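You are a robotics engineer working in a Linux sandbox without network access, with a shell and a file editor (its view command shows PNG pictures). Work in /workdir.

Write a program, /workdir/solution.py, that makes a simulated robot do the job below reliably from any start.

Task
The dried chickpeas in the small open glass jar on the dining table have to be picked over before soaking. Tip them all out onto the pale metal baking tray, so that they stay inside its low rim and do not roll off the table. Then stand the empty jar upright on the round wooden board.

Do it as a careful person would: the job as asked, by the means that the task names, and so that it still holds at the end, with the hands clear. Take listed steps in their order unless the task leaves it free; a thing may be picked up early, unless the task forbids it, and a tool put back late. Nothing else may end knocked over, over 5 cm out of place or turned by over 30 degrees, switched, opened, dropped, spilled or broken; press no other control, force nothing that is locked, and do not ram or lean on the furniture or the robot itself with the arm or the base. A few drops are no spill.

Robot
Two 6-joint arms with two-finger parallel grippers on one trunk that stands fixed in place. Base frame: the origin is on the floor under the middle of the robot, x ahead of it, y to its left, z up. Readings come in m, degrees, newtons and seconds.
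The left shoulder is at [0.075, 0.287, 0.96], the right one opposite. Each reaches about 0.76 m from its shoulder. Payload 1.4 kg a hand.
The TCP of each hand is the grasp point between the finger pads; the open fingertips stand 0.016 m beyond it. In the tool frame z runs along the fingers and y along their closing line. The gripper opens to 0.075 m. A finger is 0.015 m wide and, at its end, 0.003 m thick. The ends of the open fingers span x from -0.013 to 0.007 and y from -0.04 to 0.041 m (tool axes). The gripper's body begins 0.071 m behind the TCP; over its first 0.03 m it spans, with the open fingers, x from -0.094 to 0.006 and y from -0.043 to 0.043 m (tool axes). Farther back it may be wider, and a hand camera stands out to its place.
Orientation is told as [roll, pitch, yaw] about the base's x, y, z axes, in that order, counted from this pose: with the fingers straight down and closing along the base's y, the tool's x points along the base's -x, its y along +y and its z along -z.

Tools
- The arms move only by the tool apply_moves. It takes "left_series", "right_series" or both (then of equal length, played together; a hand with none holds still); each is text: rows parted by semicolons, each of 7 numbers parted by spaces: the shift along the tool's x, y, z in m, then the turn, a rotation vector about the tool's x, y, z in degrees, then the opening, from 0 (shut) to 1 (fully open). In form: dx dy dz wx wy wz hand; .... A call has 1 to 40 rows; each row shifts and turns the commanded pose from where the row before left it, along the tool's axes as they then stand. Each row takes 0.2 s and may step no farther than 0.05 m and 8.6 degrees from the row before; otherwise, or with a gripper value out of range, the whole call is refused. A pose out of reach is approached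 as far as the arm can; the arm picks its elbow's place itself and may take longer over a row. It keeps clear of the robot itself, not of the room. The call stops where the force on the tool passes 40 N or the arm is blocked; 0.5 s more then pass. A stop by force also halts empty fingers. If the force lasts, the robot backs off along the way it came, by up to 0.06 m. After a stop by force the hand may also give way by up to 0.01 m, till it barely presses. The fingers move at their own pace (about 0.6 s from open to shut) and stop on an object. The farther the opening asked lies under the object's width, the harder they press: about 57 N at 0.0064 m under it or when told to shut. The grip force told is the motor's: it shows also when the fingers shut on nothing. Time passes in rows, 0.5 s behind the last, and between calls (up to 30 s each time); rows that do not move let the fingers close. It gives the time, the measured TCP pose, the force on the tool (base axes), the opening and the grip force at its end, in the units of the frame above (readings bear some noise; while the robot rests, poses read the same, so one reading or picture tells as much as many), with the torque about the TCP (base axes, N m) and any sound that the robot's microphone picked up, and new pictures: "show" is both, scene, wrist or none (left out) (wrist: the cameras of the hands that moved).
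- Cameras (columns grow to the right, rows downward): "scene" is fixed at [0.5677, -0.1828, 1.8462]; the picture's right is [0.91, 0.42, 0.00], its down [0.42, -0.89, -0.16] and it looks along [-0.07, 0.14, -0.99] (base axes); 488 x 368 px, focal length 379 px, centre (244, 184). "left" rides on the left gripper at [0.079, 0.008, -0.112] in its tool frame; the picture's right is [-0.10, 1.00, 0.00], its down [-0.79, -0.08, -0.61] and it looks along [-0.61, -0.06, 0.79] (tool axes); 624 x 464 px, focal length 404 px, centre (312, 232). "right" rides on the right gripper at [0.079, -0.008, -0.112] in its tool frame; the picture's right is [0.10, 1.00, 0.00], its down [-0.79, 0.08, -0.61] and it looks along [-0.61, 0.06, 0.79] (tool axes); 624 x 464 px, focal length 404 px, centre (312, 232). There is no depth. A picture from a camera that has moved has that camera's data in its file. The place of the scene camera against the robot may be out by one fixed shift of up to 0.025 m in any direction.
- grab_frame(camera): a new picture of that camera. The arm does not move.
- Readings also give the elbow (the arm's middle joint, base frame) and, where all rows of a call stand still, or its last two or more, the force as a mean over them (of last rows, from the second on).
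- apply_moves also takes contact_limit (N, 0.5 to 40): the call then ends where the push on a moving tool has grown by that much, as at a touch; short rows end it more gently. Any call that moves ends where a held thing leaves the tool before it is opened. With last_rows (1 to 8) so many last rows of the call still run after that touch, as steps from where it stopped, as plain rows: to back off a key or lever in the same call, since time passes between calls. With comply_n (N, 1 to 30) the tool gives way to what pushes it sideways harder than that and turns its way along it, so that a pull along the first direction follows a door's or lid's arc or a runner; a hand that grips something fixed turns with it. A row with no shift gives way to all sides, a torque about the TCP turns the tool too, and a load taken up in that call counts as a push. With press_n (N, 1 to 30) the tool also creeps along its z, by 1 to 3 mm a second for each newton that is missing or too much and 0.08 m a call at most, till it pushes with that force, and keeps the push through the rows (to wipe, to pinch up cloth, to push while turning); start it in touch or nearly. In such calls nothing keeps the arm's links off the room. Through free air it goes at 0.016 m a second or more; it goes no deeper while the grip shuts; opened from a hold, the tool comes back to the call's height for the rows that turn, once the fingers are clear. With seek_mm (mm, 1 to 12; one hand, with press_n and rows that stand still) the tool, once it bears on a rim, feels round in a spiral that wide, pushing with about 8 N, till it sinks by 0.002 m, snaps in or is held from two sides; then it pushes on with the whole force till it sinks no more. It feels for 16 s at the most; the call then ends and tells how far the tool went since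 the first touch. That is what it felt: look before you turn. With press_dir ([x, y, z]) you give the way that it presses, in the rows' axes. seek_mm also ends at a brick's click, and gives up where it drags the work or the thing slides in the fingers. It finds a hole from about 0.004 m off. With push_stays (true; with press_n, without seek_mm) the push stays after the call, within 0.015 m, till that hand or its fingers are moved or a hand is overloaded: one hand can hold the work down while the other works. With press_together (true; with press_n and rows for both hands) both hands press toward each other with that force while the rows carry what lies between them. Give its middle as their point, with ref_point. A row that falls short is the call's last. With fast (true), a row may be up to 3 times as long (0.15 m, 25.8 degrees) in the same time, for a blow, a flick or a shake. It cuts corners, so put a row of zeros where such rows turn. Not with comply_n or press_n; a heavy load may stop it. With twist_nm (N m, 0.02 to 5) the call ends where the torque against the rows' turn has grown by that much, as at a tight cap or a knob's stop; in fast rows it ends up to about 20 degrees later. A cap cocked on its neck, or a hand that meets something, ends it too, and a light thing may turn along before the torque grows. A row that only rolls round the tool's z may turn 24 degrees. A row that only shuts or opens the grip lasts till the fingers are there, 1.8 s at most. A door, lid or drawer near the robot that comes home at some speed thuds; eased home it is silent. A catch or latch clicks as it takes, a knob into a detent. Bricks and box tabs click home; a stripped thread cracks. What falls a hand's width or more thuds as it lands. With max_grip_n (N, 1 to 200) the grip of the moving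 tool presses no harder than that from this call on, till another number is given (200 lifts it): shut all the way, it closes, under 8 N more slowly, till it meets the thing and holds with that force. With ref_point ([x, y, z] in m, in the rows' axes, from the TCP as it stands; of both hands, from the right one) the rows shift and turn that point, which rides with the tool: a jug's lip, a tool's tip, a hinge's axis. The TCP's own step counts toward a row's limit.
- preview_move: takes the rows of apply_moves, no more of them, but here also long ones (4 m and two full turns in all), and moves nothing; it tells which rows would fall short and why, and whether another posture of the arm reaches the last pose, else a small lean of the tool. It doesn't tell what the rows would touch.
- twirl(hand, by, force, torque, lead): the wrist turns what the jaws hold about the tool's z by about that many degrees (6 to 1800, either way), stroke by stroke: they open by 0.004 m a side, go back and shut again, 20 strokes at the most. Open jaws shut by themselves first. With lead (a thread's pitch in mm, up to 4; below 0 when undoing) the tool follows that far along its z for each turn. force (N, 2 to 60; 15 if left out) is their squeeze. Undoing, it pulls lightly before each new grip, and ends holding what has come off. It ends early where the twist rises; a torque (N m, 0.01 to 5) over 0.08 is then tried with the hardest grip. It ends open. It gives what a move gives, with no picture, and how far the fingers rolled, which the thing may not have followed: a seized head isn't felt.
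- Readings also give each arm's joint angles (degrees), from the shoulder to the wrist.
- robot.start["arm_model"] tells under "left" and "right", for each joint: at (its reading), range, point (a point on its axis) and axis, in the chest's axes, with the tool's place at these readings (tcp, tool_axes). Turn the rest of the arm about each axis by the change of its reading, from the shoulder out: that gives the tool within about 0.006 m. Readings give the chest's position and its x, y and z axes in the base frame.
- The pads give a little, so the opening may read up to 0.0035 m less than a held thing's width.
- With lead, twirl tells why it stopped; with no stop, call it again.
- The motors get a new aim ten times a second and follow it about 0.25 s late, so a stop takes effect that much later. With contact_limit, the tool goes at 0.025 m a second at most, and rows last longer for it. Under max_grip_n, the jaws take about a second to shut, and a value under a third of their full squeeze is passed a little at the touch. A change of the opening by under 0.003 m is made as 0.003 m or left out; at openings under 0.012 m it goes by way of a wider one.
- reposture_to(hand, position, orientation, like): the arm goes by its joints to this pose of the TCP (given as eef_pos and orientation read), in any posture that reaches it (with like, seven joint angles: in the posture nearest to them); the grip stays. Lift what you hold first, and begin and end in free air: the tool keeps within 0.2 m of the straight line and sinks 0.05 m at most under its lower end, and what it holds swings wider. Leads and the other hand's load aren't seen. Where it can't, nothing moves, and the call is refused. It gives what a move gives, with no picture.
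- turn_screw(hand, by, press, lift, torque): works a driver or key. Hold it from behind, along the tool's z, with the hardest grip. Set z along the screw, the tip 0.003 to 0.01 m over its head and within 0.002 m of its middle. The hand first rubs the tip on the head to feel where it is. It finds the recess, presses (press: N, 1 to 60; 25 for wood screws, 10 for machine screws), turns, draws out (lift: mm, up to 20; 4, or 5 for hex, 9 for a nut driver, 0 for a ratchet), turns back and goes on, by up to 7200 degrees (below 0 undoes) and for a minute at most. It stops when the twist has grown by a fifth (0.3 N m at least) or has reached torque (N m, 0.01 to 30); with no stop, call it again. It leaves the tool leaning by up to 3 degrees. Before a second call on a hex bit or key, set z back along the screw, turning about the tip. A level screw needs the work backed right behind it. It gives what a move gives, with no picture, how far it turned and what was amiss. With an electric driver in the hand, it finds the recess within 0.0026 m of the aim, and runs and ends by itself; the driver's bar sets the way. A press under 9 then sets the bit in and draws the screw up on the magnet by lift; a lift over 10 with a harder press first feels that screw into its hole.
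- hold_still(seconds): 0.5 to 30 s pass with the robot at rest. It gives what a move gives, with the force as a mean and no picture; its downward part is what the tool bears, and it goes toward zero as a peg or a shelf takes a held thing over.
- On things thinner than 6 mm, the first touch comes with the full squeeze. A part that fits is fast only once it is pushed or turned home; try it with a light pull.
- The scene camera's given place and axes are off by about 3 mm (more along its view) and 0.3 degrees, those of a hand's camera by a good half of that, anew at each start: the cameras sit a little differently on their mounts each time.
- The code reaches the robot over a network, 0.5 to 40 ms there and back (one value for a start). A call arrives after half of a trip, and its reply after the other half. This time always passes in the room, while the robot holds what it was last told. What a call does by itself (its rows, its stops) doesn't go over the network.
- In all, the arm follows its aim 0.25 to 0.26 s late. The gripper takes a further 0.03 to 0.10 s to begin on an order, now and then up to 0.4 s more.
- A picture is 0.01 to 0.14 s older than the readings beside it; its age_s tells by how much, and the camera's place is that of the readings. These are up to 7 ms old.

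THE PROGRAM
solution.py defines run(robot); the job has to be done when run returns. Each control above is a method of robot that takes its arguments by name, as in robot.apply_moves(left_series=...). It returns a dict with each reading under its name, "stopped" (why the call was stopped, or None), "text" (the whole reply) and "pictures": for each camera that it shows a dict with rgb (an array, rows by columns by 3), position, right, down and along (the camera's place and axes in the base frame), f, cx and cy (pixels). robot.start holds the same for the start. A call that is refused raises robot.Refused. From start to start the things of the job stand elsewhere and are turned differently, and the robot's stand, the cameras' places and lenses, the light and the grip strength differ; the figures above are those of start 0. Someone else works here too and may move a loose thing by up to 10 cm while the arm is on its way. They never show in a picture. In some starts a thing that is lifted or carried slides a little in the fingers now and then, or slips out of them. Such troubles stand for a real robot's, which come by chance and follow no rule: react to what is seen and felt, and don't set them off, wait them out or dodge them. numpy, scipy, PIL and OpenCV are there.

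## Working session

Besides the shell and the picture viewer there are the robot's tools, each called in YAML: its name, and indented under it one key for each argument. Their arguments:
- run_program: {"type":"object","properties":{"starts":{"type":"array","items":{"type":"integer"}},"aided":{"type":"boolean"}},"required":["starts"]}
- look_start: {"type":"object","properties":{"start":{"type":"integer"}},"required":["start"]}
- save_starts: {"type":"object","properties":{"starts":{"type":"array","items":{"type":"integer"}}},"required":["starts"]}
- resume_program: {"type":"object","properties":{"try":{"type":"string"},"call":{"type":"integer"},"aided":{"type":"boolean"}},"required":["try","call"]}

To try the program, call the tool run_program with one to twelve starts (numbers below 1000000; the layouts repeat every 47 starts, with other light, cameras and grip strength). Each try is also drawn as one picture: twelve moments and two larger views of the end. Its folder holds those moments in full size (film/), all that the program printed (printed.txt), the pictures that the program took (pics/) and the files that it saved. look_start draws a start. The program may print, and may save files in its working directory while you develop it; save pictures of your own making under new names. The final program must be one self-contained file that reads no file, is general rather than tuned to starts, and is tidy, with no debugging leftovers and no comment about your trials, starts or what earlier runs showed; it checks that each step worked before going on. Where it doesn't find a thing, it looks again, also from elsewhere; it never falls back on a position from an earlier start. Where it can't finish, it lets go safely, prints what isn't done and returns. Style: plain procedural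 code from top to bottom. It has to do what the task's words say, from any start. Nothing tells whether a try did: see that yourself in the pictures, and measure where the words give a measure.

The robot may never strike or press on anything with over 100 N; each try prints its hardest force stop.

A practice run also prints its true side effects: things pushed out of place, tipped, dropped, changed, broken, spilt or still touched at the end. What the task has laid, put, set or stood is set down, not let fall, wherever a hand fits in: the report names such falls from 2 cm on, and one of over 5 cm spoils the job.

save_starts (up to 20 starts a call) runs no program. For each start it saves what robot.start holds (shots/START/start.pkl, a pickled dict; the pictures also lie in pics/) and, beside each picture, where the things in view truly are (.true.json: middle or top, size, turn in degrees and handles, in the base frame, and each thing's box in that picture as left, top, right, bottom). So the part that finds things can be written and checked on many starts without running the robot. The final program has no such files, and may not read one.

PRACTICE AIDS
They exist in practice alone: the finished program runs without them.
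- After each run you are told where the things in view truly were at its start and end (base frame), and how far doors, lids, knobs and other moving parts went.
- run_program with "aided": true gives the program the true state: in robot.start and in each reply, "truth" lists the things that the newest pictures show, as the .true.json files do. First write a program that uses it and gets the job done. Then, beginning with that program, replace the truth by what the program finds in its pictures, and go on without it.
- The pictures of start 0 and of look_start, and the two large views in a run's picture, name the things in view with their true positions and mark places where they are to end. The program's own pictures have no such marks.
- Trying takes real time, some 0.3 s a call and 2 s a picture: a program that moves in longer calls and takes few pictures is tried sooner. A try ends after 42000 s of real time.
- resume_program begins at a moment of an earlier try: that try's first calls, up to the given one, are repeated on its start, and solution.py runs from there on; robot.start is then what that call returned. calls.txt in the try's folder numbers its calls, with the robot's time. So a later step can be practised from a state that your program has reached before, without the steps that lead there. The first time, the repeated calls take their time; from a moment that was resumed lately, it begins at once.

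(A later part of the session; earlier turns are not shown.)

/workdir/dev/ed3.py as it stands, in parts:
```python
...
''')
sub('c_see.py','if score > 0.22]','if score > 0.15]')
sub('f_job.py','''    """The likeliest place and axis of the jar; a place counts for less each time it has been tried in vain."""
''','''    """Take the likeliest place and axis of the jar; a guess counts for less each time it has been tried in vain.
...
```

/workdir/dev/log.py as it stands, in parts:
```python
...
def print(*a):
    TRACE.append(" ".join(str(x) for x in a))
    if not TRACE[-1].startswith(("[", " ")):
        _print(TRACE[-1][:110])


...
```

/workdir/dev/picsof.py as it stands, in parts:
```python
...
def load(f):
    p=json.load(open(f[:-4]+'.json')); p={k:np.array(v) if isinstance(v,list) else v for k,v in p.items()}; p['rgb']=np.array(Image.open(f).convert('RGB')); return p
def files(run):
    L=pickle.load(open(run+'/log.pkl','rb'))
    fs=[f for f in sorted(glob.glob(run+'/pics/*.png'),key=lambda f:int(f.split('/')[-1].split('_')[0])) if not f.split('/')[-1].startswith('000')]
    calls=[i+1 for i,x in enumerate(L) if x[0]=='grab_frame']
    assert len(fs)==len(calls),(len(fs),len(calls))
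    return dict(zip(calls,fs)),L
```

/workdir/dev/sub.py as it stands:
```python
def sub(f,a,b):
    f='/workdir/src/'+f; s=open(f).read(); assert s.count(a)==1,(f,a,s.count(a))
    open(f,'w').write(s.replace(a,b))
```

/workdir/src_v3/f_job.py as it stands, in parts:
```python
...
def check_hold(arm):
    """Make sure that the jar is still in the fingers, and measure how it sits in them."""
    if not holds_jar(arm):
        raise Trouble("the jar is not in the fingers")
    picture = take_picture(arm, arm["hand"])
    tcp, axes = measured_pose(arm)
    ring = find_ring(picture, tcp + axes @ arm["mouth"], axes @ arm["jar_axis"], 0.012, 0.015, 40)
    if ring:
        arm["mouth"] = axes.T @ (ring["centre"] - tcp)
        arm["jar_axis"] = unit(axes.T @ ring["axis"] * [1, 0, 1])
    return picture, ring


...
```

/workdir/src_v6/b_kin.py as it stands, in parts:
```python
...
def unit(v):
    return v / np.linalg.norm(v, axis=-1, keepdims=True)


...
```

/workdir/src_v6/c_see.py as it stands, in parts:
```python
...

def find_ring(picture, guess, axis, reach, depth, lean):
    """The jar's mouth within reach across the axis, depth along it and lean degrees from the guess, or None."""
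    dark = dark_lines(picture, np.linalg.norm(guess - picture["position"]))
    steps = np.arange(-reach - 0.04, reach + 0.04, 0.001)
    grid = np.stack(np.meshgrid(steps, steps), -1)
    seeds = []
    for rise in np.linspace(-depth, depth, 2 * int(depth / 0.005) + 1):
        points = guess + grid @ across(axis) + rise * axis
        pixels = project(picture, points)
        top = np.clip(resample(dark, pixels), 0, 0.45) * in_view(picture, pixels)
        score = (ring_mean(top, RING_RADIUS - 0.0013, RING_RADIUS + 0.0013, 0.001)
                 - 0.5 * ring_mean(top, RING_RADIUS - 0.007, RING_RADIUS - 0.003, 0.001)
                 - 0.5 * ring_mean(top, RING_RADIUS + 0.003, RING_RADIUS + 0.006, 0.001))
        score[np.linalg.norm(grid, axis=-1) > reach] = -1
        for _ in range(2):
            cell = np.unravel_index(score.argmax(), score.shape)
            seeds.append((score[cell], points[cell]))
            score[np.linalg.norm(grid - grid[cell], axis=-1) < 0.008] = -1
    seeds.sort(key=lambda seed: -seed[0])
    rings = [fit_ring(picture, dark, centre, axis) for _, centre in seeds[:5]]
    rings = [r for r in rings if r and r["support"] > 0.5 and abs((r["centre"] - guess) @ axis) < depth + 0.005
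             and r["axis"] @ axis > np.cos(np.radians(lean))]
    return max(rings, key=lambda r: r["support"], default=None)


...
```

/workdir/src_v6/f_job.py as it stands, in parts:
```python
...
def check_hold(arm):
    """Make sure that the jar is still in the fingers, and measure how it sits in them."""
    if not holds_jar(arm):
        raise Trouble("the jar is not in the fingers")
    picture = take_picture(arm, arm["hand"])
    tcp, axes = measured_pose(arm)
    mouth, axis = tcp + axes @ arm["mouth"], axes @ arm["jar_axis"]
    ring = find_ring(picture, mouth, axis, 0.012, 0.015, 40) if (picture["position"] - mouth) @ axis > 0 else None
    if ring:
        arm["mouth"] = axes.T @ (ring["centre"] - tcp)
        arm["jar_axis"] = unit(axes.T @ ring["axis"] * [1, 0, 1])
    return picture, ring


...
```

View /workdir/runs/045_start573/film.png

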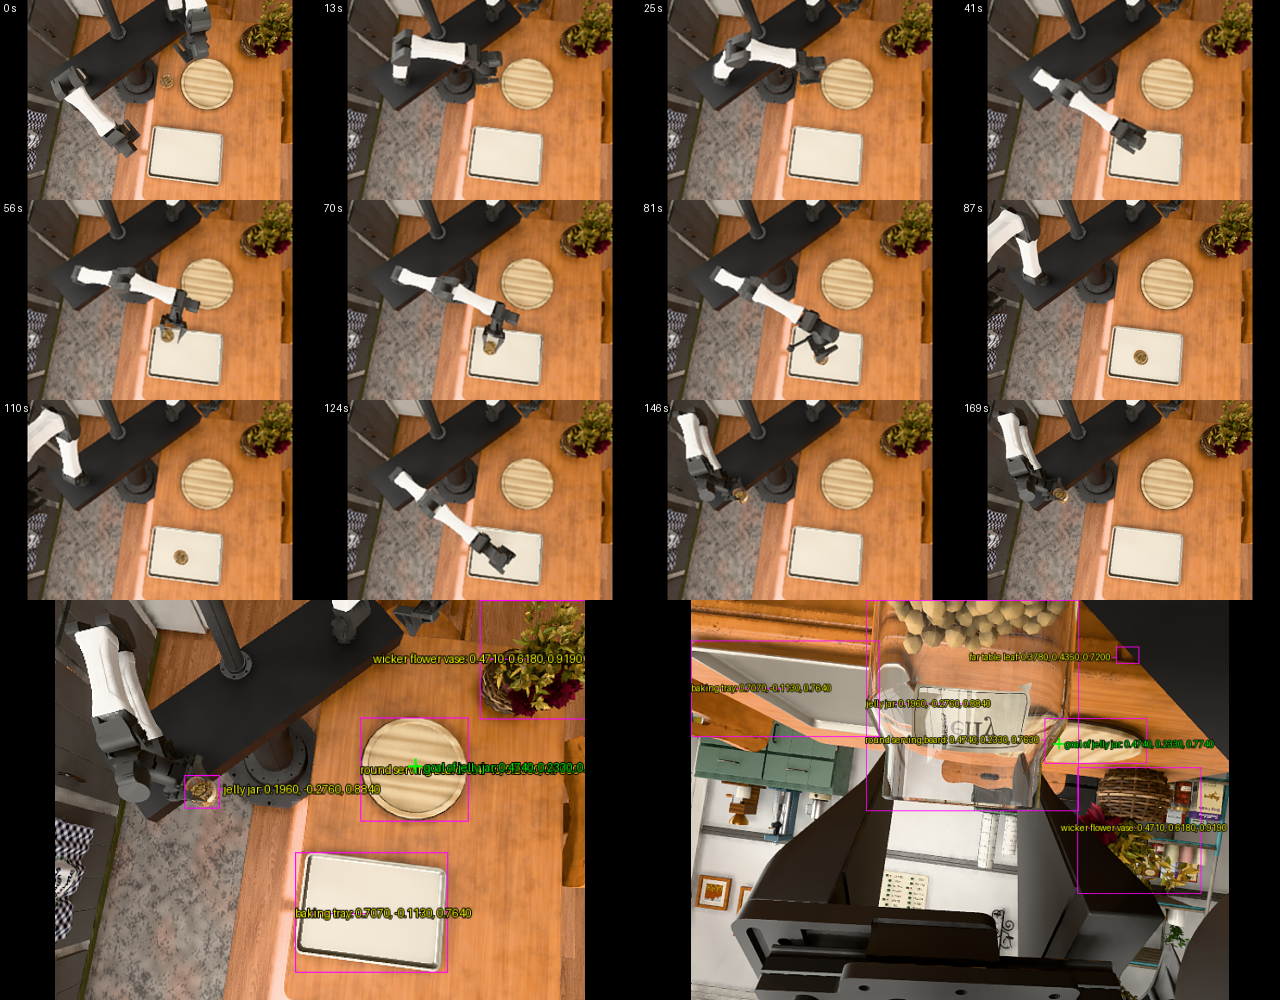

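View /workdir/runs/045_start580/film.png

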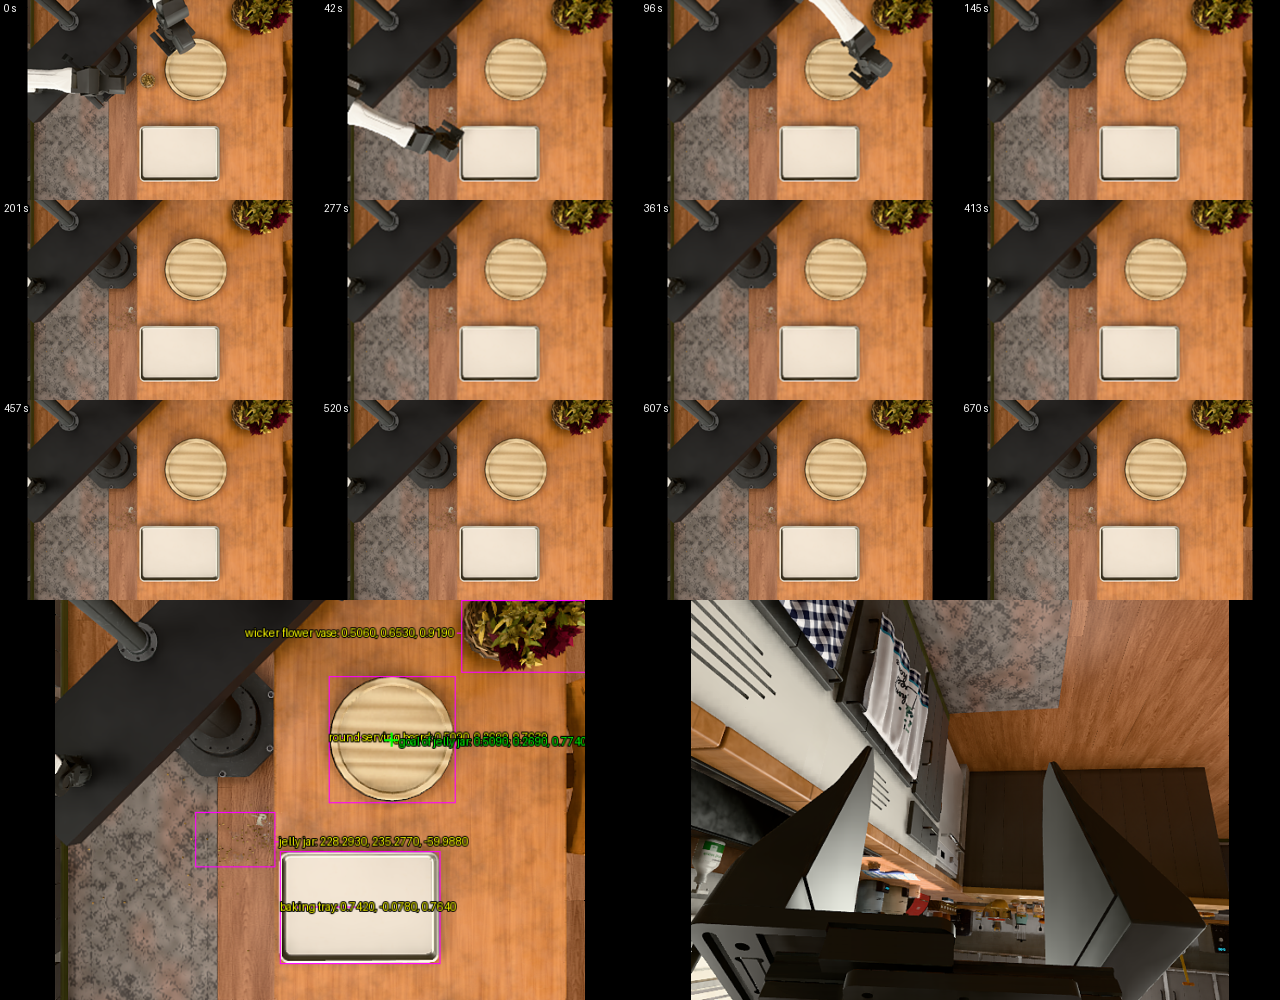

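```bash
cd /workdir/dev && python3 - <<'E'
from sub import sub
sub('c_see.py','''    rings = [r for r in rings if r and r["support"] > 0.5 and abs((r["centre"] - guess) @ axis) < depth + 0.005
             and r["axis"] @ axis > np.cos(np.radians(lean))]
''','''    rings = [r for r in rings if r and r["support"] > 0.5 and r["axis"] @ axis > np.cos(np.radians(lean))
             and abs((r["centre"] - guess) @ axis) < depth + 0.005
             and np.linalg.norm(np.cross(r["centre"] - guess, axis)) < reach + 0.005]
''')
E
cd ..; for s in 564 589 585; do echo "=== $s"; grep -v "^\[.*t [0-9]\|board \[\|tray \[\|pea guesses\|changed guesses" runs/045_start$s/trace.txt | cut -c1-140 | awk '/PROP/{p=1;n=0} p{print; n++} n>48{p=0}' | head -150; done
```

```text
=== 564
PROP tray 0.007 [ 0.5392 -0.1289  0.771 ] 8.1
 == PICK right 70.0 [ 0.504 -0.082]
   ring [ 0.5268 -0.0999  0.839 ] axis [0.04 0.08 1.  ] sup 0.97
    sight [ 0.5295 -0.0941  0.8404] off [ 54.2   1.5 -90.9]
   ring [ 0.5288 -0.097   0.8419] axis [0.04 0.08 1.  ] sup 0.90
    sight [ 0.5298 -0.0948  0.8423] off [ 11.1   1.4 -29.6]
   ring [ 0.5285 -0.097   0.8417] axis [0.04 0.08 1.  ] sup 0.92
    sight [ 0.5296 -0.0947  0.8422] off [  8.6   4.2 -29.7]
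   ring [ 0.5301 -0.0941  0.8432] axis [0.04 0.08 1.  ] sup 0.82
Taking the job up again: the right arm was stopped: stopped in row 4 (right hand): the held thing left the tool; the commanded pose is now t
Taking the job up again: the right arm was stopped: stopped in row 1 (right hand): the held thing left the tool; the commanded pose is now t
    guess [ 0.4995 -0.0878] [0. 0. 1.]
    carry 8.5 ('right', 80.0, array([ 0.5043, -0.2079,  0.771 ]))
PROP tray 0.007 [ 0.5043 -0.2079  0.771 ] 8.5
 == PICK right 80.0 [ 0.4995 -0.0878]
   ring [ 0.5111 -0.112   0.8346] axis [0.07 0.09 0.99] sup 1.00
    sight [ 0.5174 -0.1044  0.8352] off [  31.5  -10.4 -107.6]
Taking the job up again: a pose is out of the right arm's reach
    carry 8.2 ('right', 70.0, array([ 0.5212, -0.1471,  0.771 ]))
PROP tray 0.007 [ 0.5212 -0.1471  0.771 ] 8.2
 == PICK right 70.0 [ 0.5174 -0.1044]
   ring [ 0.5174 -0.1076  0.8375] axis [0.04 0.08 1.  ] sup 1.00
    sight [ 0.5205 -0.1016  0.8393] off [ 31.2  16.7 -94.4]
   ring [ 0.5204 -0.1014  0.8412] axis [0.04 0.08 1.  ] sup 0.89
    sight [ 0.5215 -0.0993  0.8419] off [  9.7   5.6 -29.4]
   ring [ 0.5221 -0.0992  0.8429] axis [0.05 0.08 1.  ] sup 0.83
   ring [ 0.5211 -0.1002  0.8735] axis [0.07 0.09 0.99] sup 0.75
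   HELD mouth [ 3.2 -1.5 -3.5] depth 2.1 pitch 68 tilt 7 true-read [-5.  8.  0.]
    guess [ 0.4962 -0.1391] [-0.9239  0.3827  0.    ]
    lying grip 8.0 ('right', 150.0)
 == PICK right 150.0 [ 0.4962 -0.1391]
    lying 0.41 [ 0.5079 -0.1503  0.8082] heading 169 rise -3
    lying 0.38 [ 0.5284 -0.1523  0.8147] heading -17 rise -1
Taking the job up again: no jar lies where it was expected
    guess [ 0.4872 -0.1331] [0. 0. 1.]
 == PICK right 152.0 [ 0.4872 -0.1331]
   ring [ 0.5065 -0.1331  0.8536] axis [-0.22  0.09  0.97] sup 0.96
    sight [ 0.493  -0.1278  0.8523] off [  4.3  10.3 -79.1]
   ring None
   ring [ 0.5367 -0.1415  0.8306] axis [ 0.2  -0.1   0.97] sup 0.54
   ring None
   ring [ 0.5118 -0.1218  0.8535] axis [-0.26  0.36  0.9 ] sup 0.93
   ring [ 0.5108 -0.1223  0.8529] axis [-0.52  0.25  0.82] sup 0.94
   ring None
   ring [ 0.5359 -0.1427  0.8306] axis [ 0.17 -0.16  0.97] sup 0.53
Taking the job up again: the jar leans on a rim
    carry 8.5 ('right', 70.0, array([ 0.496, -0.038,  0.755]))
 == PICK right 70.0 [ 0.5108 -0.1223]
   ring None
   ring None
   ring None
   ring [ 0.5058 -0.1448  0.8452] axis [-0.24  0.38  0.89] sup 0.85
   ring None
   ring None
   ring None
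Taking the job up again: the jar leans on a rim
    carry 6.4 ('left', 70.0, array([ 0.48 , -0.022,  0.755]))
 == PICK left 70.0 [ 0.5058 -0.1448]
   ring [ 0.4996 -0.1352  0.8518] axis [-0.3   0.28  0.91] sup 0.82
    sight [ 0.4955 -0.1407  0.854 ] off [ 30.9 -48.7 -54.4]
   ring [ 0.4996 -0.1346  0.8517] axis [-0.29  0.27  0.92] sup 0.78
    sight [ 0.498  -0.1376  0.8522] off [ 14.2 -13.5 -26.7]
   ring [ 0.4995 -0.1341  0.8517] axis [-0.28  0.27  0.92] sup 0.79
    sight [ 0.4979 -0.137   0.8525] off [ 13.2 -15.3 -23.5]
   ring [ 0.4983 -0.1339  0.8523] axis [-0.29  0.27  0.92] sup 0.74
   ring [ 0.4991 -0.1334  0.8528] axis [-0.29  0.27  0.92] sup 0.68
   ring [ 0.4967 -0.135   0.8763] axis [-0.28  0.26  0.92] sup 0.65
   HELD mouth [ 1.3 -0.5 -1.6] depth 1.1 pitch 70 tilt 23 true-read [-0.  2. -5.]
PROP board 0.018 [0.4261 0.0477 0.771 ] 8.3
 == PICK right 70.0 [ 0.4643 -0.0215]
   ring [ 0.4554 -0.048   0.8418] axis [0.03 0.09 1.  ] sup 1.00
    sight [ 0.4572 -0.0421  0.8419] off [ 16.3  -0.4 -87.4]
   ring [ 0.4568 -0.0449  0.8416] axis [0.03 0.09 1.  ] sup 0.94
    sight [ 0.4577 -0.0423  0.8418] off [  5.8   2.1 -34.7]
   ring [ 0.4569 -0.0438  0.8421] axis [0.03 0.09 1.  ] sup 0.90
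    sight [ 0.4576 -0.0415  0.8427] off [  6.8   6.7 -28.9]
   ring [ 0.4568 -0.0397  0.8434] axis [0.03 0.09 1.  ] sup 0.86
   ring [ 0.4569 -0.0397  0.8436] axis [0.03 0.09 1.  ] sup 0.85
   ring [ 0.4579 -0.0446  0.8751] axis [0.07 0.11 0.99] sup 0.78
   HELD mouth [ 5.4 -1.2 -4.5] depth 2.2 pitch 68 tilt 7 true-read [-8. 12. -1.]
    guess [0.3861 0.0497] [0. 0. 1.]
    carry 10.0 ('left', 80.0, array([0.4942, 0.2003, 0.771 ]))
    carry 10.0 ('left', 80.0, array([0.4942, 0.2003, 0.771 ]))
    carry 10.0 ('right', 80.0, array([ 0.4576, -0.0415,  0.755 ]))
 == PICK left 80.0 [0.3861 0.0497]
   ring None
   ring None
   ring None
   ring None
   ring [0.4004 0.0348 0.8503] axis [-0.19 -0.21  0.96] sup 1.00
   ring [0.4003 0.0349 0.8505] axis [-0.19 -0.22  0.96] sup 1.00
   ring None
Taking the job up again: the jar leans on a rim
    carry 8.5 ('left', 70.0, array([0.4943, 0.2003, 0.771 ]))
    carry 10.0 ('left', 80.0, array([0.4943, 0.2003, 0.771 ]))
    carry 10.0 ('right', 80.0, array([ 0.4576, -0.0415,  0.755 ]))
 == PICK left 70.0 [0.4004 0.0348]
   ring [0.4014 0.0356 0.8512] axis [-0.18 -0.23  0.96] sup 1.00
    sight [0.4016 0.0348 0.8513] off [ 40.9  -2.6 -75.2]
   ring [0.4024 0.0376 0.8515] axis [-0.18 -0.23  0.96] sup 0.99
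    sight [0.4026 0.0371 0.8515] off [ 14.7   5.  -31.8]
   ring [0.4023 0.0376 0.8513] axis [-0.18 -0.23  0.96] sup 0.99
    sight [0.4025 0.0371 0.8513] off [ 12.1   3.1 -30.5]
   ring [0.4022 0.0375 0.8513] axis [-0.18 -0.23  0.96] sup 0.96
    sight [0.4024 0.0371 0.8513] off [ 12.5   2.  -29.2]
   ring [0.4013 0.0377 0.8515] axis [-0.18 -0.23  0.96] sup 0.88
   ring [0.4067 0.0323 0.8914] axis [-0.07 -0.3   0.95] sup 0.62
   HELD mouth [ 1.2 -0.3 -2.2] depth 1.4 pitch 62 tilt 18 true-read [ 1. -4. -3.]
 == SET [0.4943 0.2003 0.771 ]
   ring [0.4954 0.2011 0.9009] axis [ 0.02 -0.01  1.  ] sup 0.57
   HELD mouth [ 1.5 -0.5 -0.9] depth 0.2 pitch 65 tilt 1 true-read [ 1. -2. -1.]
   ring [0.4911 0.2014 0.8613] axis [-0.   -0.01  1.  ] sup 1.00
Done: the chickpeas lie on the tray and the empty jar stands on the board.
 cpu 41.1
=== 589
PROP tray -0.015 [ 0.5145 -0.1245  0.771 ] 8.5
 == PICK right 70.0 [0.384 0.01 ]
   ring [ 0.3767 -0.0109  0.8417] axis [ 0.03 -0.03  1.  ] sup 0.96
    sight [ 0.3789 -0.0128  0.8422] off [ 19.3   0.2 -90.5]
   ring [ 0.3792 -0.0121  0.8418] axis [ 0.03 -0.03  1.  ] sup 0.93
    sight [ 0.38   -0.0129  0.8419] off [  8.2   2.5 -32.2]
   ring [ 0.3792 -0.0122  0.8423] axis [ 0.03 -0.03  1.  ] sup 0.93
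    sight [ 0.38   -0.013   0.8423] off [  7.    6.4 -27.9]
   ring [ 0.3805 -0.0128  0.8432] axis [ 0.04 -0.03  1.  ] sup 0.83
   ring [ 0.3794 -0.0126  0.8429] axis [ 0.04 -0.03  1.  ] sup 0.82
   ring [ 0.3807 -0.0123  0.8828] axis [ 0.04 -0.02  1.  ] sup 0.81
   HELD mouth [2.9 1.4 1.2] depth -2.1 pitch 69 tilt 3 true-read [ 4. -2.  1.]
    guess [ 0.5645 -0.1285] [0. 0. 1.]
 == PICK right 152.0 [ 0.5645 -0.1285]
   ring [ 0.5599 -0.1527  0.8448] axis [ 0.   -0.06  1.  ] sup 0.97
    sight [ 0.56   -0.1568  0.846 ] off [ -8.3 -28.7 -91.6]
   ring [ 0.5599 -0.156   0.8471] axis [ 0.   -0.06  1.  ] sup 0.81
    sight [ 0.5599 -0.157   0.8468] off [  0.4   4.7 -20.2]
   ring [ 0.5599 -0.1558  0.8468] axis [ 0.   -0.06  1.  ] sup 0.81
    sight [ 0.5599 -0.1569  0.8465] off [  1.7   4.5 -22. ]
   ring [ 0.5599 -0.1559  0.8465] axis [-0.   -0.05  1.  ] sup 0.88
    sight [ 0.5599 -0.1572  0.8463] off [ -0.8   2.9 -25.1]
   ring [ 0.5594 -0.1558  0.8457] axis [ 0.   -0.06  1.  ] sup 0.82
   ring [ 0.5589 -0.1566  0.8456] axis [ 0.   -0.06  1.  ] sup 0.82
   ring [ 0.5588 -0.1559  0.8459] axis [ 0.   -0.06  1.  ] sup 0.78
   ring [ 0.5586 -0.1571  0.8817] axis [ 0.04 -0.09  0.99] sup 0.78
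   HELD mouth [ 0.8  1.5 -4.2] depth 2.5 pitch 154 tilt 6 true-read [0. 5. 1.]
   spot [ 0.656 -0.134] 2.5 152.5 True
   ring [ 0.6174 -0.143   0.8946] axis [-0.04 -0.07  1.  ] sup 0.60
   HELD mouth [ 0.5  1.6 -4.8] depth 2.5 pitch 154 tilt 4 true-read [0. 6. 1.]
   swings [-4.6306  4.6306] margin 0.120
   ring [ 0.668  -0.1614  0.8896] axis [-0.01 -0.47 -0.88] sup 0.90
   HELD mouth [ 1.4  1.4 -4.3] depth 3.2 pitch 153 tilt 152 true-read [4. 9. 1.]
    PEAS False
   ring [ 0.6203 -0.1416  0.8933] axis [-0.03 -0.1   0.99] sup 0.64
   HELD mouth [ 0.6  1.4 -5. ] depth 2.7 pitch 154 tilt 6 true-read [1. 2. 0.]
    carry 10.0 ('left', 80.0, array([0.4834, 0.2478, 0.771 ]))
 == SET [ 0.4   -0.006  0.755]
   ring [ 0.402  -0.0014  0.8724] axis [ 0.04 -0.09  1.  ] sup 0.93
   HELD mouth [ 0.   1.5 -4.1] depth 1.9 pitch 152 tilt 6 true-read [2. 7. 1.]
   ring [0.4013 0.     0.843 ] axis [-0.   -0.03  1.  ] sup 0.99
    carry 9.5 ('left', 80.0, array([0.3554, 0.1325, 0.771 ]))
PROP board 0.023 [0.3554 0.1325 0.771 ] 9.5
 == PICK left 80.0 [ 0.4012 -0.0025]
   ring [0.3992 0.0025 0.8465] axis [0.03 0.02 1.  ] sup 0.99
    sight [0.4011 0.0042 0.8466] off [ 10.5  -6.3 -89.8]
   ring [0.3998 0.0039 0.8461] axis [0.02 0.03 1.  ] sup 0.99
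    sight [0.4007 0.0048 0.8462] off [  3.    0.7 -38.4]
   ring [0.4003 0.0039 0.8464] axis [0.02 0.03 1.  ] sup 1.00
    sight [0.4009 0.0047 0.8464] off [  5.3  -4.2 -28.3]
   ring [0.4006 0.0048 0.846 ] axis [0.02 0.03 1.  ] sup 0.97
   ring [0.4006 0.0048 0.8462] axis [0.02 0.04 1.  ] sup 0.97
   ring [0.3983 0.0052 0.8754] axis [0.04 0.03 1.  ] sup 0.78
   HELD mouth [ 1.9 -0.1 -0.3] depth -0.0 pitch 80 tilt 2 true-read [ 2.  3. -2.]
    guess [0.2974 0.1345] [-0.5    0.866  0.   ]
    carry 10.0 ('left', 80.0, array([0.4834, 0.2478, 0.771 ]))
    lying grip 6.4 ('left', 165.0)
 == PICK left 165.0 [0.2974 0.1345]
    lying 0.32 [0.2707 0.1305 0.7767] heading 118 rise 1
    lying 0.29 [0.272  0.1251 0.7766] heading -58 rise -5
Taking the job up again: no jar lies where it was expected
    guess [0.2914 0.1465] [0. 0. 1.]
    carry 8.9 ('left', 80.0, array([0.4833, 0.2478, 0.771 ]))
    carry 10.0 ('left', 80.0, array([0.4833, 0.2478, 0.771 ]))
    carry 8.9 ('left', 80.0, array([ 0.4  , -0.006,  0.755]))
 == PICK left 80.0 [0.2914 0.1465]
   ring None
   ring None
   ring None
   ring None
   ring None
   ring None
   ring None
Taking the job up again: the jar is not where it was expected
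    guess [0.3554 0.1325] [0. 0. 1.]
    carry 10.0 ('left', 80.0, array([0.4833, 0.2478, 0.771 ]))
    carry 10.0 ('left', 80.0, array([0.4833, 0.2478, 0.771 ]))
    carry 10.0 ('left', 80.0, array([ 0.4  , -0.006,  0.755]))
 == PICK left 80.0 [0.3554 0.1325]
   ring None
   ring None
   ring None
   ring None
   ring None
   ring None
   ring None
Taking the job up again: the jar is not where it was expected
    guess [0.4554 0.1325] [0. 0. 1.]
    carry 10.0 ('left', 80.0, array([0.4833, 0.2478, 0.771 ]))
    carry 10.0 ('left', 80.0, array([0.4833, 0.2478, 0.771 ]))
    carry 10.0 ('left', 80.0, array([ 0.4  , -0.006,  0.755]))
=== 585
PROP tray 0.01 [ 0.5123 -0.0616  0.771 ] 8.1
 == PICK right 70.0 [0.376 0.066]
   ring [0.3599 0.0768 0.8459] axis [-0.    0.01  1.  ] sup 0.90
    sight [0.3599 0.0773 0.8462] off [  3.8  34.7 -85. ]
   ring [0.3598 0.0784 0.8467] axis [-0.01  0.    1.  ] sup 1.00
    sight [0.3597 0.0785 0.8467] off [  6.3   8.6 -32.2]
   ring [0.36   0.0781 0.8474] axis [-0.  0.  1.] sup 0.89
   ring [0.3609 0.0793 0.88  ] axis [0.02 0.03 1.  ] sup 0.72
   HELD mouth [ 2.3 -0.6  0.1] depth -1.0 pitch 69 tilt 2 true-read [-4. -2. -4.]
    guess [ 0.5263 -0.0746] [0. 0. 1.]
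 == PICK right 152.0 [ 0.5263 -0.0746]
   ring [ 0.5127 -0.0585  0.8639] axis [0.05 0.02 1.  ] sup 0.88
    sight [ 0.5155 -0.0574  0.8636] off [-13.2  21.3 -71.5]
   ring [ 0.5127 -0.0547  0.8636] axis [0.02 0.03 1.  ] sup 1.00
    sight [ 0.5136 -0.054   0.8636] off [ -5.1   7.2 -29.1]
   ring [ 0.5131 -0.0545  0.8642] axis [0.02 0.03 1.  ] sup 1.00
    sight [ 0.514  -0.0538  0.8641] off [ -3.5   1.6 -28.9]
   ring [ 0.5136 -0.0535  0.8645] axis [0.03 0.02 1.  ] sup 0.99
   ring [ 0.5137 -0.0534  0.8645] axis [0.03 0.01 1.  ] sup 1.00
   ring [ 0.5193 -0.052   0.9053] axis [ 0.1  -0.06  0.99] sup 0.85
   HELD mouth [ 0.3 -2.  -1.5] depth 0.8 pitch 158 tilt 7 true-read [-1. -6. -5.]
   spot [ 0.656 -0.094] 2.5 152.5 True
   ring [ 0.6083 -0.1108  0.8834] axis [-0.04 -0.04  1.  ] sup 0.79
   HELD mouth [-8.2 -0.7  3.4] depth -8.8 pitch 155 tilt 3 true-read [-1. -5. -3.]
Taking the job up again: the jar has slid to the fingertips
 == SET [0.4   0.074 0.755]
   ring [0.4025 0.0749 0.8868] axis [0.05 0.01 1.  ] sup 0.83
   HELD mouth [-6.2 -2.1  4.2] depth -7.4 pitch 154 tilt 3 true-read [-1. -3. -5.]
   ring [0.3997 0.0754 0.8483] axis [0.03 0.03 1.  ] sup 1.00
 == PICK right 152.0 [0.4022 0.078 ]
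   ring [0.4    0.0761 0.8463] axis [-0.01 -0.    1.  ] sup 0.99
    sight [0.3992 0.0759 0.8463] off [ -1.6  -5.6 -86.3]
   ring [0.3996 0.074  0.8455] axis [-0.01 -0.03  1.  ] sup 1.00
    sight [0.3993 0.0735 0.8456] off [ -0.2  -6.6 -31.1]
   ring [0.3998 0.0741 0.8461] axis [-0.01 -0.02  1.  ] sup 0.99
    sight [0.3995 0.0737 0.8461] off [  2.2  -5.  -28.1]
   ring [0.3988 0.0737 0.8457] axis [-0.02 -0.02  1.  ] sup 1.00
   ring [0.3992 0.0758 0.8819] axis [-0.04  0.01  1.  ] sup 0.79
   HELD mouth [-2.3 -0.3  0.4] depth -2.2 pitch 156 tilt 2 true-read [-1. -2. -3.]
   spot [ 0.656 -0.094] 2.5 152.5 True
   ring [ 0.6062 -0.1109  0.8923] axis [-0.04 -0.    1.  ] sup 0.78
   HELD mouth [-5.9  1.4  1.3] depth -5.9 pitch 155 tilt 3 true-read [-2. -2. -0.]
Taking the job up again: the jar has slid to the fingertips
 == SET [0.4   0.074 0.755]
   ring [0.3987 0.0714 0.8815] axis [-0.03  0.04  1.  ] sup 0.81
   HELD mouth [-5.7 -0.   0.9] depth -5.5 pitch 155 tilt 3 true-read [-2. -1. -4.]
   ring [0.4075 0.0788 0.8471] axis [-0.02  0.01  1.  ] sup 0.99
 == PICK right 152.0 [0.4057 0.0796]
   ring [0.409  0.0778 0.846 ] axis [-0.02 -0.01  1.  ] sup 0.96
PROP tray 0.006 [ 0.5236 -0.0552  0.771 ] 7.2
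 == PICK right 70.0 [0.4053 0.0759]
   ring [0.4112 0.0751 0.8468] axis [-0.    0.01  1.  ] sup 0.96
    sight [0.4111 0.0757 0.8469] off [ 27.1  23.5 -85.4]
   ring None
Taking the job up again: the jar is not where it was expected
    guess [0.4911 0.0027] [0. 0. 1.]
    carry 8.1 ('right', 70.0, array([ 0.5239, -0.0551,  0.771 ]))
PROP tray 0.006 [ 0.5239 -0.0551  0.771 ] 8.1
 == PICK right 70.0 [0.4911 0.0027]
   ring [0.4741 0.0104 0.845 ] axis [-0.    0.01  1.  ] sup 1.00
    sight [0.4741 0.011  0.8452] off [  7.3  26.9 -88.4]
   ring [0.4729 0.0129 0.8453] axis [-0.    0.01  1.  ] sup 1.00
    sight [0.4729 0.0132 0.8454] off [  5.8   7.9 -34.4]
   ring [0.4733 0.013  0.8456] axis [-0.    0.01  1.  ] sup 0.96
    sight [0.4732 0.0133 0.8456] off [  7.7   5.4 -30.9]
   ring [0.4732 0.0128 0.8462] axis [-0.    0.01  1.  ] sup 0.83
   ring [0.4735 0.0125 0.8462] axis [-0.    0.01  1.  ] sup 0.85
   ring [0.4736 0.0124 0.8462] axis [-0.    0.01  1.  ] sup 0.83
Taking the job up again: the right arm was stopped: stopped in row 4 (right hand): the held thing left the tool; the commanded pose is now t
Taking the job up again: the right arm was stopped: stopped in row 1 (right hand): the held thing left the tool; the commanded pose is now t
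    guess [0.4808 0.0168] [0. 0. 1.]
    carry 7.1 ('right', 70.0, array([ 0.5146, -0.0641,  0.771 ]))
PROP tray 0.006 [ 0.5146 -0.0641  0.771 ] 7.1
 == PICK right 70.0 [0.4808 0.0168]
   ring [0.4752 0.0114 0.8455] axis [-0.    0.01  1.  ] sup 1.00
    sight [0.4752 0.0121 0.8456] off [ 17.8  14.6 -87.5]
   ring [0.474  0.0133 0.8451] axis [-0.01  0.01  1.  ] sup 1.00
    sight [0.4739 0.0136 0.8451] off [  6.6   6.5 -33.6]
   ring [0.4736 0.0134 0.8461] axis [-0.    0.01  1.  ] sup 0.85
   ring [0.4735 0.0134 0.8464] axis [-0.    0.01  1.  ] sup 0.85
   ring [0.474  0.0127 0.8804] axis [0.02 0.04 1.  ] sup 0.76
   HELD mouth [ 5.3 -0.2 -5.2] depth 2.9 pitch 68 tilt 3 true-read [-5. -2. -1.]
    guess [ 0.5526 -0.0861] [0. 0. 1.]
    carry 1.5 ('left', 40.0, array([0.4977, 0.2927, 0.771 ]))
    carry 10.0 ('left', 80.0, array([0.4977, 0.2927, 0.771 ]))
    carry 5.5 ('right', 60.0, array([0.4  , 0.074, 0.755]))
    carry 10.0 ('left', 80.0, array([0.4977, 0.2927, 0.771 ]))
    carry 5.5 ('right', 60.0, array([0.4  , 0.074, 0.755]))
 == PICK right 60.0 [ 0.5526 -0.0861]
   ring None
   ring None
   ring None
   ring None
   ring None
   ring None
   ring [ 0.5513 -0.082   0.8533] axis [ 0.22 -0.2   0.96] sup 0.64
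Taking the job up again: the jar is not where it was expected
    guess [ 0.5556 -0.0891] [ 0.5   -0.866  0.   ]
    carry 10.0 ('left', 80.0, array([0.4977, 0.2926, 0.771 ]))
    lying grip 1.2 ('left', -48.0)
 == PICK left -48.0 [ 0.5556 -0.0891]
    lying 0.36 [ 0.5491 -0.1086  0.7862] heading -68 rise 1
    lying 0.33 [ 0.5504 -0.0945  0.7801] heading 114 rise -5
Taking the job up again: no jar lies where it was expected
    guess [ 0.5146 -0.0641] [0. 0. 1.]
    carry 3.0 ('left', 50.0, array([0.4976, 0.2925, 0.771 ]))
    carry 10.0 ('left', 80.0, array([0.4976, 0.2925, 0.771 ]))
    carry 8.5 ('right', 70.0, array([0.4  , 0.074, 0.755]))
    carry 10.0 ('left', 80.0, array([0.4976, 0.2925, 0.771 ]))
    carry 8.5 ('right', 70.0, array([0.4  , 0.074, 0.755]))
 == PICK right 70.0 [ 0.5146 -0.0641]
   ring None
   ring [ 0.5515 -0.0806  0.854 ] axis [ 0.23 -0.2   0.95] sup 0.74
   ring None
   ring None
   ring None
   ring None
   ring [ 0.5516 -0.0806  0.8539] axis [ 0.23 -0.2   0.95] sup 0.74
Taking the job up again: the jar leans on a rim
    carry -27.8 ('right', 40.0, array([0.4776, 0.2579, 0.771 ]))
    carry 10.0 ('left', 80.0, array([0.4976, 0.2926, 0.771 ]))
```

```bash
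cd /workdir; grep -n -B12 -A8 "Taking.*stopped in row 4" runs/045_start564/trace.txt | cut -c1-210 | head -40; grep -n -B10 -A8 "Taking.*stopped in row 4" runs/045_start585/trace.txt | cut -c1-210 | head -40; grep -n "TRUE" runs/045_start589/trace.txt | cut -c1-120 | tail -22; grep -n "TRUE" runs/045_start585/trace.txt | cut -c1-120 | tail -22;  grep -n -B12 -A3 "leans on" runs/045_start580/trace.txt | cut -c1-160
```

```text
19-[8]  t 16.6 right x1 at [ 0.521  -0.0989  0.8719] w 0.0750 gf 0 F [-5.8, -3.1, -0.8]
20-[9] grab_frame right TRUE jar [0.523, -0.089, 0.8] tilt 0
21-   ring [ 0.5285 -0.097   0.8417] axis [0.04 0.08 1.  ] sup 0.92
22-    sight [ 0.5296 -0.0947  0.8422] off [  8.6   4.2 -29.7]
23-[10]  t 18.4 right x5 at [ 0.5303 -0.0956  0.843 ] w 0.0750 gf 0 F [-2.9, -0.3, -0.4]
24-[11] grab_frame right TRUE jar [0.523, -0.089, 0.8] tilt 0
25-   ring [ 0.5301 -0.0941  0.8432] axis [0.04 0.08 1.  ] sup 0.82
26-[12]  t 20.1 right x4 at [ 0.5311 -0.0944  0.8423] w 0.0581 gf 0 F [-4.5, -1.5, -0.6]
27-[13]  t 20.9 right x1 at [ 0.5341 -0.0926  0.8408] w 0.0580 gf 0 F [-0.7, -0.1, 2.3]
28-[14]  t 22.5 right x2 at [ 0.5351 -0.0931  0.8404] w 0.0551 gf 55 F [3.0, 2.0, 3.8]
29-[15]  t 23.3 right x1 at [ 0.5351 -0.0931  0.8405] w 0.0551 gf 55 F [2.6, 1.8, 3.0]
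30-[16]  t 25.7 right x4 at [ 0.5347 -0.0929  0.8735] w 0.0000 gf 44 F [0.1, 0.3, -0.1] STOPPED stopped in row 4 (right hand): the held thing left the tool; the commanded pose is now the measured one
31:Taking the job up again: the right arm was stopped: stopped in row 4 (right hand): the held thing left the tool; the commanded pose is now the measured one
32-[17]  t 26.5 right x2 at [ 0.5335 -0.0928  0.8715] w 0.0000 gf 44 F [1.3, -0.2, -0.6] STOPPED stopped in row 1 (right hand): the held thing left the tool; the commanded pose is now the measured one
33-Taking the job up again: the right arm was stopped: stopped in row 1 (right hand): the held thing left the tool; the commanded pose is now the measured one
34-[18]  t 27.6 right x2 at [ 0.5359 -0.0918  0.8947] w 0.0000 gf 44 F [12.0, 5.8, 2.0]
35-[19]  t 28.7 right x1 at [ 0.5341 -0.0927  0.8918] w 0.0750 gf 0 F [3.7, 1.8, 0.2]
36-[20]  t 29.5 right x1 at [ 0.5309 -0.0944  0.8971] w 0.0750 gf 0 F [-5.6, -3.5, -2.6]
37-[21]  t 34.9 right x24 at [ 0.1612 -0.4744  1.1069] w 0.0750 gf 0 F [-0.1, -0.1, -4.8]
38-[22] grab_frame scene TRUE jar [0.516, -0.095, 0.8] tilt 0
39-    board [0.494  0.1999] yaw 0 score 1.00
284-[174] grab_frame right TRUE jar [0.469, 0.011, 0.8] tilt 0
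285-   ring [0.4735 0.0125 0.8462] axis [-0.    0.01  1.  ] sup 0.85
286-[175]  t 247.7 right x1 at [0.4745 0.0141 0.8444] w 0.0749 gf 0 F [-4.7, -2.3, -0.8]
287-[176] grab_frame right TRUE jar [0.469, 0.011, 0.8] tilt 0
288-   ring [0.4736 0.0124 0.8462] axis [-0.    0.01  1.  ] sup 0.83
289-[177]  t 249.7 right x4 at [0.4745 0.0146 0.8452] w 0.0587 gf 0 F [4.2, 3.0, 1.4]
290-[178]  t 250.4 right x1 at [0.4769 0.015  0.8422] w 0.0587 gf 0 F [0.2, -0.1, 2.1]
291-[179]  t 251.5 right x2 at [0.4787 0.0169 0.8437] w 0.0541 gf 50 F [-2.1, -1.7, 3.4]
292-[180]  t 252.3 right x1 at [0.4789 0.0165 0.8438] w 0.0541 gf 50 F [1.6, 1.6, 1.7]
293-[181]  t 254.7 right x4 at [0.4807 0.0172 0.8807] w 0.0000 gf 40 F [1.6, 0.1, 1.1] STOPPED stopped in row 4 (right hand): the held thing left the tool; the commanded pose is now the measured one
294:Taking the job up again: the right arm was stopped: stopped in row 4 (right hand): the held thing left the tool; the commanded pose is now the measured one
295-[182]  t 255.4 right x1 at [0.4808 0.0168 0.8815] w 0.0000 gf 40 F [2.2, 2.0, 0.6] STOPPED stopped in row 1 (right hand): the held thing left the tool; the commanded pose is now the measured one
296-Taking the job up again: the right arm was stopped: stopped in row 1 (right hand): the held thing left the tool; the commanded pose is now the measured one
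297-[183]  t 256.1 right x1 at [0.4801 0.0163 0.8888] w 0.0000 gf 39 F [-4.1, -4.0, -3.0]
298-[184]  t 257.7 right x1 at [0.48   0.0163 0.8888] w 0.0746 gf 0 F [0.3, 0.1, 0.7]
299-[185]  t 258.6 right x2 at [0.4807 0.0165 0.9191] w 0.0746 gf 0 F [-11.2, -8.1, -3.1]
300-[186]  t 264.9 right x29 at [ 0.1625 -0.4753  1.1075] w 0.0746 gf 0 F [3.1, -1.0, 1.9]
301-[187] grab_frame scene TRUE jar [0.47, 0.012, 0.8] tilt 0
302-    board [0.4977 0.2926] yaw 0 score 1.00
260:[143] grab_frame left TRUE jar [0.293, 0.091, 0.79] tilt 92
269:[145] grab_frame scene TRUE jar [0.293, 0.091, 0.79] tilt 92
278:[147] grab_frame left TRUE jar [0.293, 0.091, 0.79] tilt 92
282:[149] grab_frame left TRUE jar [0.293, 0.091, 0.79] tilt 92
285:[151] grab_frame left TRUE jar [0.293, 0.091, 0.79] tilt 92
288:[153] grab_frame left TRUE jar [0.293, 0.091, 0.79] tilt 92
298:[162] grab_frame left TRUE jar [0.301, 0.097, 0.826] tilt 92
304:[164] grab_frame left TRUE jar [0.407, 0.01, 0.838] tilt 27
315:[173] grab_frame left TRUE jar [0.417, 0.028, 0.8] tilt 0
319:[176] grab_frame scene TRUE jar [0.417, 0.028, 0.8] tilt 0
327:[178] grab_frame left TRUE jar [0.417, 0.028, 0.8] tilt 0
331:[180] grab_frame left TRUE jar [0.417, 0.028, 0.8] tilt 0
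335:[182] grab_frame left TRUE jar [0.417, 0.028, 0.8] tilt 0
339:[184] grab_frame left TRUE jar [0.417, 0.028, 0.8] tilt 0
343:[186] grab_frame left TRUE jar [0.417, 0.028, 0.8] tilt 0
346:[188] grab_frame left TRUE jar [0.417, 0.028, 0.8] tilt 0
349:[190] grab_frame left TRUE jar [0.417, 0.028, 0.8] tilt 0
357:[197] grab_frame left TRUE jar [0.417, 0.03, 0.836] tilt 1
361:[199] grab_frame scene TRUE jar [0.487, 0.245, 0.855] tilt 1
364:[200] grab_frame left TRUE jar [0.487, 0.245, 0.855] tilt 1
379:[213] grab_frame left TRUE jar [0.488, 0.246, 0.816] tilt 0
382:[215] grab_frame scene TRUE jar [0.488, 0.246, 0.816] tilt 0
367:[220] grab_frame scene TRUE jar [0.537, -0.072, 0.811] tilt 18
376:[222] grab_frame left TRUE jar [0.537, -0.072, 0.811] tilt 18
382:[225] grab_frame scene TRUE jar [0.537, -0.072, 0.811] tilt 18
394:[227] grab_frame right TRUE jar [0.537, -0.072, 0.811] tilt 18
396:[228] grab_frame right TRUE jar [0.537, -0.072, 0.811] tilt 18
405:[230] grab_frame scene TRUE jar [0.537, -0.072, 0.811] tilt 18
415:[232] grab_frame right TRUE jar [0.537, -0.072, 0.811] tilt 18
419:[234] grab_frame right TRUE jar [0.537, -0.072, 0.811] tilt 18
423:[236] grab_frame right TRUE jar [0.537, -0.072, 0.811] tilt 18
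426:[238] grab_frame right TRUE jar [0.537, -0.072, 0.811] tilt 18
434:[245] grab_frame right TRUE jar [0.537, -0.074, 0.849] tilt 19
439:[247] grab_frame right TRUE jar [0.388, 0.068, 0.824] tilt 2
454:[260] grab_frame right TRUE jar [0.402, 0.08, 0.8] tilt 0
458:[263] grab_frame scene TRUE jar [0.402, 0.08, 0.8] tilt 0
466:[265] grab_frame left TRUE jar [0.402, 0.08, 0.8] tilt 0
470:[267] grab_frame left TRUE jar [0.402, 0.08, 0.8] tilt 0
474:[269] grab_frame left TRUE jar [0.402, 0.08, 0.8] tilt 0
482:[276] grab_frame left TRUE jar [0.399, 0.079, 0.833] tilt 2
486:[278] grab_frame scene TRUE jar [0.492, 0.291, 0.865] tilt 1
489:[279] grab_frame left TRUE jar [0.492, 0.291, 0.865] tilt 1
503:[291] grab_frame left TRUE jar [0.498, 0.292, 0.816] tilt 0
506:[293] grab_frame scene TRUE jar [0.498, 0.292, 0.816] tilt 0
706-    carry 5.5 ('left', 60.0, array([0.448, 0.026, 0.755]))
707- == PICK left 60.0 [0.46  0.146]
708-[225]  t 612.0 left x10 at [0.423  0.1626 0.946 ] w 0.0749 gf 0 F [-3.3, 2.0, -0.2]
709-[226] grab_frame left TRUE jar [228.293, 235.277, -59.988] tilt 74
710-   ring None
711-[227] grab_frame left TRUE jar [228.293, 235.277, -59.988] tilt 74
712-   ring [0.4228 0.1288 0.9062] axis [ 0.48 -0.31  0.82] sup 1.00
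713-   ring None
714-   ring None
715-   ring None
716-   ring None
717-   ring [0.4707 0.1455 0.8852] axis [ 0.47 -0.33  0.82] sup 1.00
718:Taking the job up again: the jar leans on a rim
719-[228]  t 615.8 left x8 at [0.2613 0.3329 1.1067] w 0.0749 gf 0 F [-0.5, -1.4, -4.0]
720-[229] grab_frame scene TRUE jar [228.293, 235.277, -59.988] tilt 74
721-    board [0.5102 0.2603] yaw 0 score 1.00
```

```bash
cd /workdir/dev && python3 - <<'E'
from sub import sub
sub('c_see.py','''def find_ring(picture, guess, axis, reach, depth, lean):
    """The jar's mouth within reach across the axis, depth along it and lean degrees from the guess, or None."""
''','''def looks_into(picture, centre, axis):
    """Whether the camera sees this ring from above; edge-on, any dark line would pass for it."""
    return unit(picture["position"] - centre) @ axis > 0.15


def find_ring(picture, guess, axis, reach, depth, lean):
    """The jar's mouth within reach across the axis, depth along it and lean degrees from the guess, or None."""
    if not looks_into(picture, guess, axis):
        return None
''')
sub('c_see.py','''    rings = [r for r in rings if r and r["support"] > 0.5 and r["axis"] @ axis > np.cos(np.radians(lean))
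             and abs((r["centre"] - guess) @ axis) < depth + 0.005
''','''    rings = [r for r in rings if r and r["support"] > 0.5 and looks_into(picture, r["centre"], r["axis"])
             and r["axis"] @ axis > np.cos(np.radians(lean)) and abs((r["centre"] - guess) @ axis) < depth + 0.005
''')
sub('f_job.py','''    mouth, axis = tcp + axes @ arm["mouth"], axes @ arm["jar_axis"]
    ring = find_ring(picture, mouth, axis, 0.012, 0.015, 40) if (picture["position"] - mouth) @ axis > 0 else None
''','''    ring = find_ring(picture, tcp + axes @ arm["mouth"], axes @ arm["jar_axis"], 0.012, 0.015, 40)
''')
E
cat ringset.py t_ring3.py; python3 - <<'E'
from src import *
from picsof import files,load
F,L=files('../runs/045_start580'); p=load(F[227])
for c,a in (([0.4228,0.1288,0.9062],[0.48,-0.31,0.82]),([0.4707,0.1455,0.8852],[0.47,-0.33,0.82])):
    print(unit(p['position']-c)@a)
E
```

```text
# collect (picture file, guess, reach, kind, logged ring, final axis) from traces
import glob,re,pickle,numpy as np
from picsof import files
S=[]
vec=lambda s:np.array(s.split(),float)
for r in sorted(glob.glob('../runs/02[3-7]_*')):
    F,L=files(r); T=open(r+'/trace.txt').read().split('\n'); cur=None; picks=[]
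    for i,l in enumerate(T):
        m=re.match(r' == PICK (\w+) ([\d.]+) \[(.*)\]',l)
        if m: cur=dict(pitch=float(m[2]),guess=np.append(vec(m[3]),.845),items=[],ok=False); picks.append(cur); continue
        if cur is None: continue
        m=re.match(r'\[(\d+)\] grab_frame (left|right)',l)
        if m:
            g=re.match(r'\s+ring \[(.*?)\] axis \[(.*?)\] sup (\S+)',T[i+1])
            cur['items'].append((F[int(m[1])],g and (vec(g[1]),vec(g[2]),float(g[3]))))
        m=re.search(r' w ([\d.]+) gf (\d+)',l)
        if m and int(m[2])>30: cur['ok']=True; cur=None
        if l.startswith('Taking'): cur=None
    for p in picks:
        good=[x[1] for x in p['items'] if x[1]]
        ref=(good[-1][0],np.mean([g[1] for g in good[1:]],0)) if p['ok'] and len(good)>1 else None
        for k,(f,g) in enumerate(p['items'][:2]):
            prev=p['items'][0][1]
            S.append(dict(file=f,k=k,pitch=p['pitch'],guess=p['guess'] if k==0 else prev[0],reach=.12 if k==0 else .06,old=g,ref=ref))
pickle.dump(S,open('ringset.pkl','wb')); print(len(S),sum(s['ref'] is not None for s in S))
import pickle,sys,numpy as np
S=pickle.load(open('ringset.pkl','rb'))
for n in sys.argv[1:]:
    R=pickle.load(open('ring_%s.pkl'%n,'rb')); print('==',n)
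    for name,sel in (('152 hover',lambda s:s['pitch']>120 and s['k']==0),('152 near',lambda s:s['pitch']>120 and s['k']==1),('70+ hover',lambda s:65<s['pitch']<120 and s['k']==0),('70+ near',lambda s:65<s['pitch']<120 and s['k']==1),('flat hover',lambda s:s['pitch']<65 and s['k']==0),('flat near',lambda s:s['pitch']<65 and s['k']==1)):
        P=[(s,r) for s,r in zip(S,R) if sel(s) and s['ref']]
        d=np.array([np.linalg.norm(r['centre']-s['ref'][0])*1000 for s,r in P if r]); a=np.array([np.degrees(np.linalg.norm((r['axis']-s['ref'][1])[:2])) for s,r in P if r]); su=np.array([r['support'] for s,r in P if r])
        Q=[(s,r) for s,r in zip(S,R) if sel(s) and not s['ref']]
        print('%-10s n %d none %d dist med %.1f max %.1f axis med %.1f >6: %d >10: %d sup mean %.2f min %.2f | unref n %d found %d (old %d) weak %d'%(name,len(P),len(P)-len(d),np.median(d),d.max(),np.median(a),(a>6).sum(),(a>10).sum(),su.mean(),su.min(),len(Q),sum(r is not None for s,r in Q),sum(s['old'] is not None for s,r in Q),sum(r is not None and r['support']<.65 for s,r in Q)))
-0.00039299261808567145
-0.001986459155954011
```

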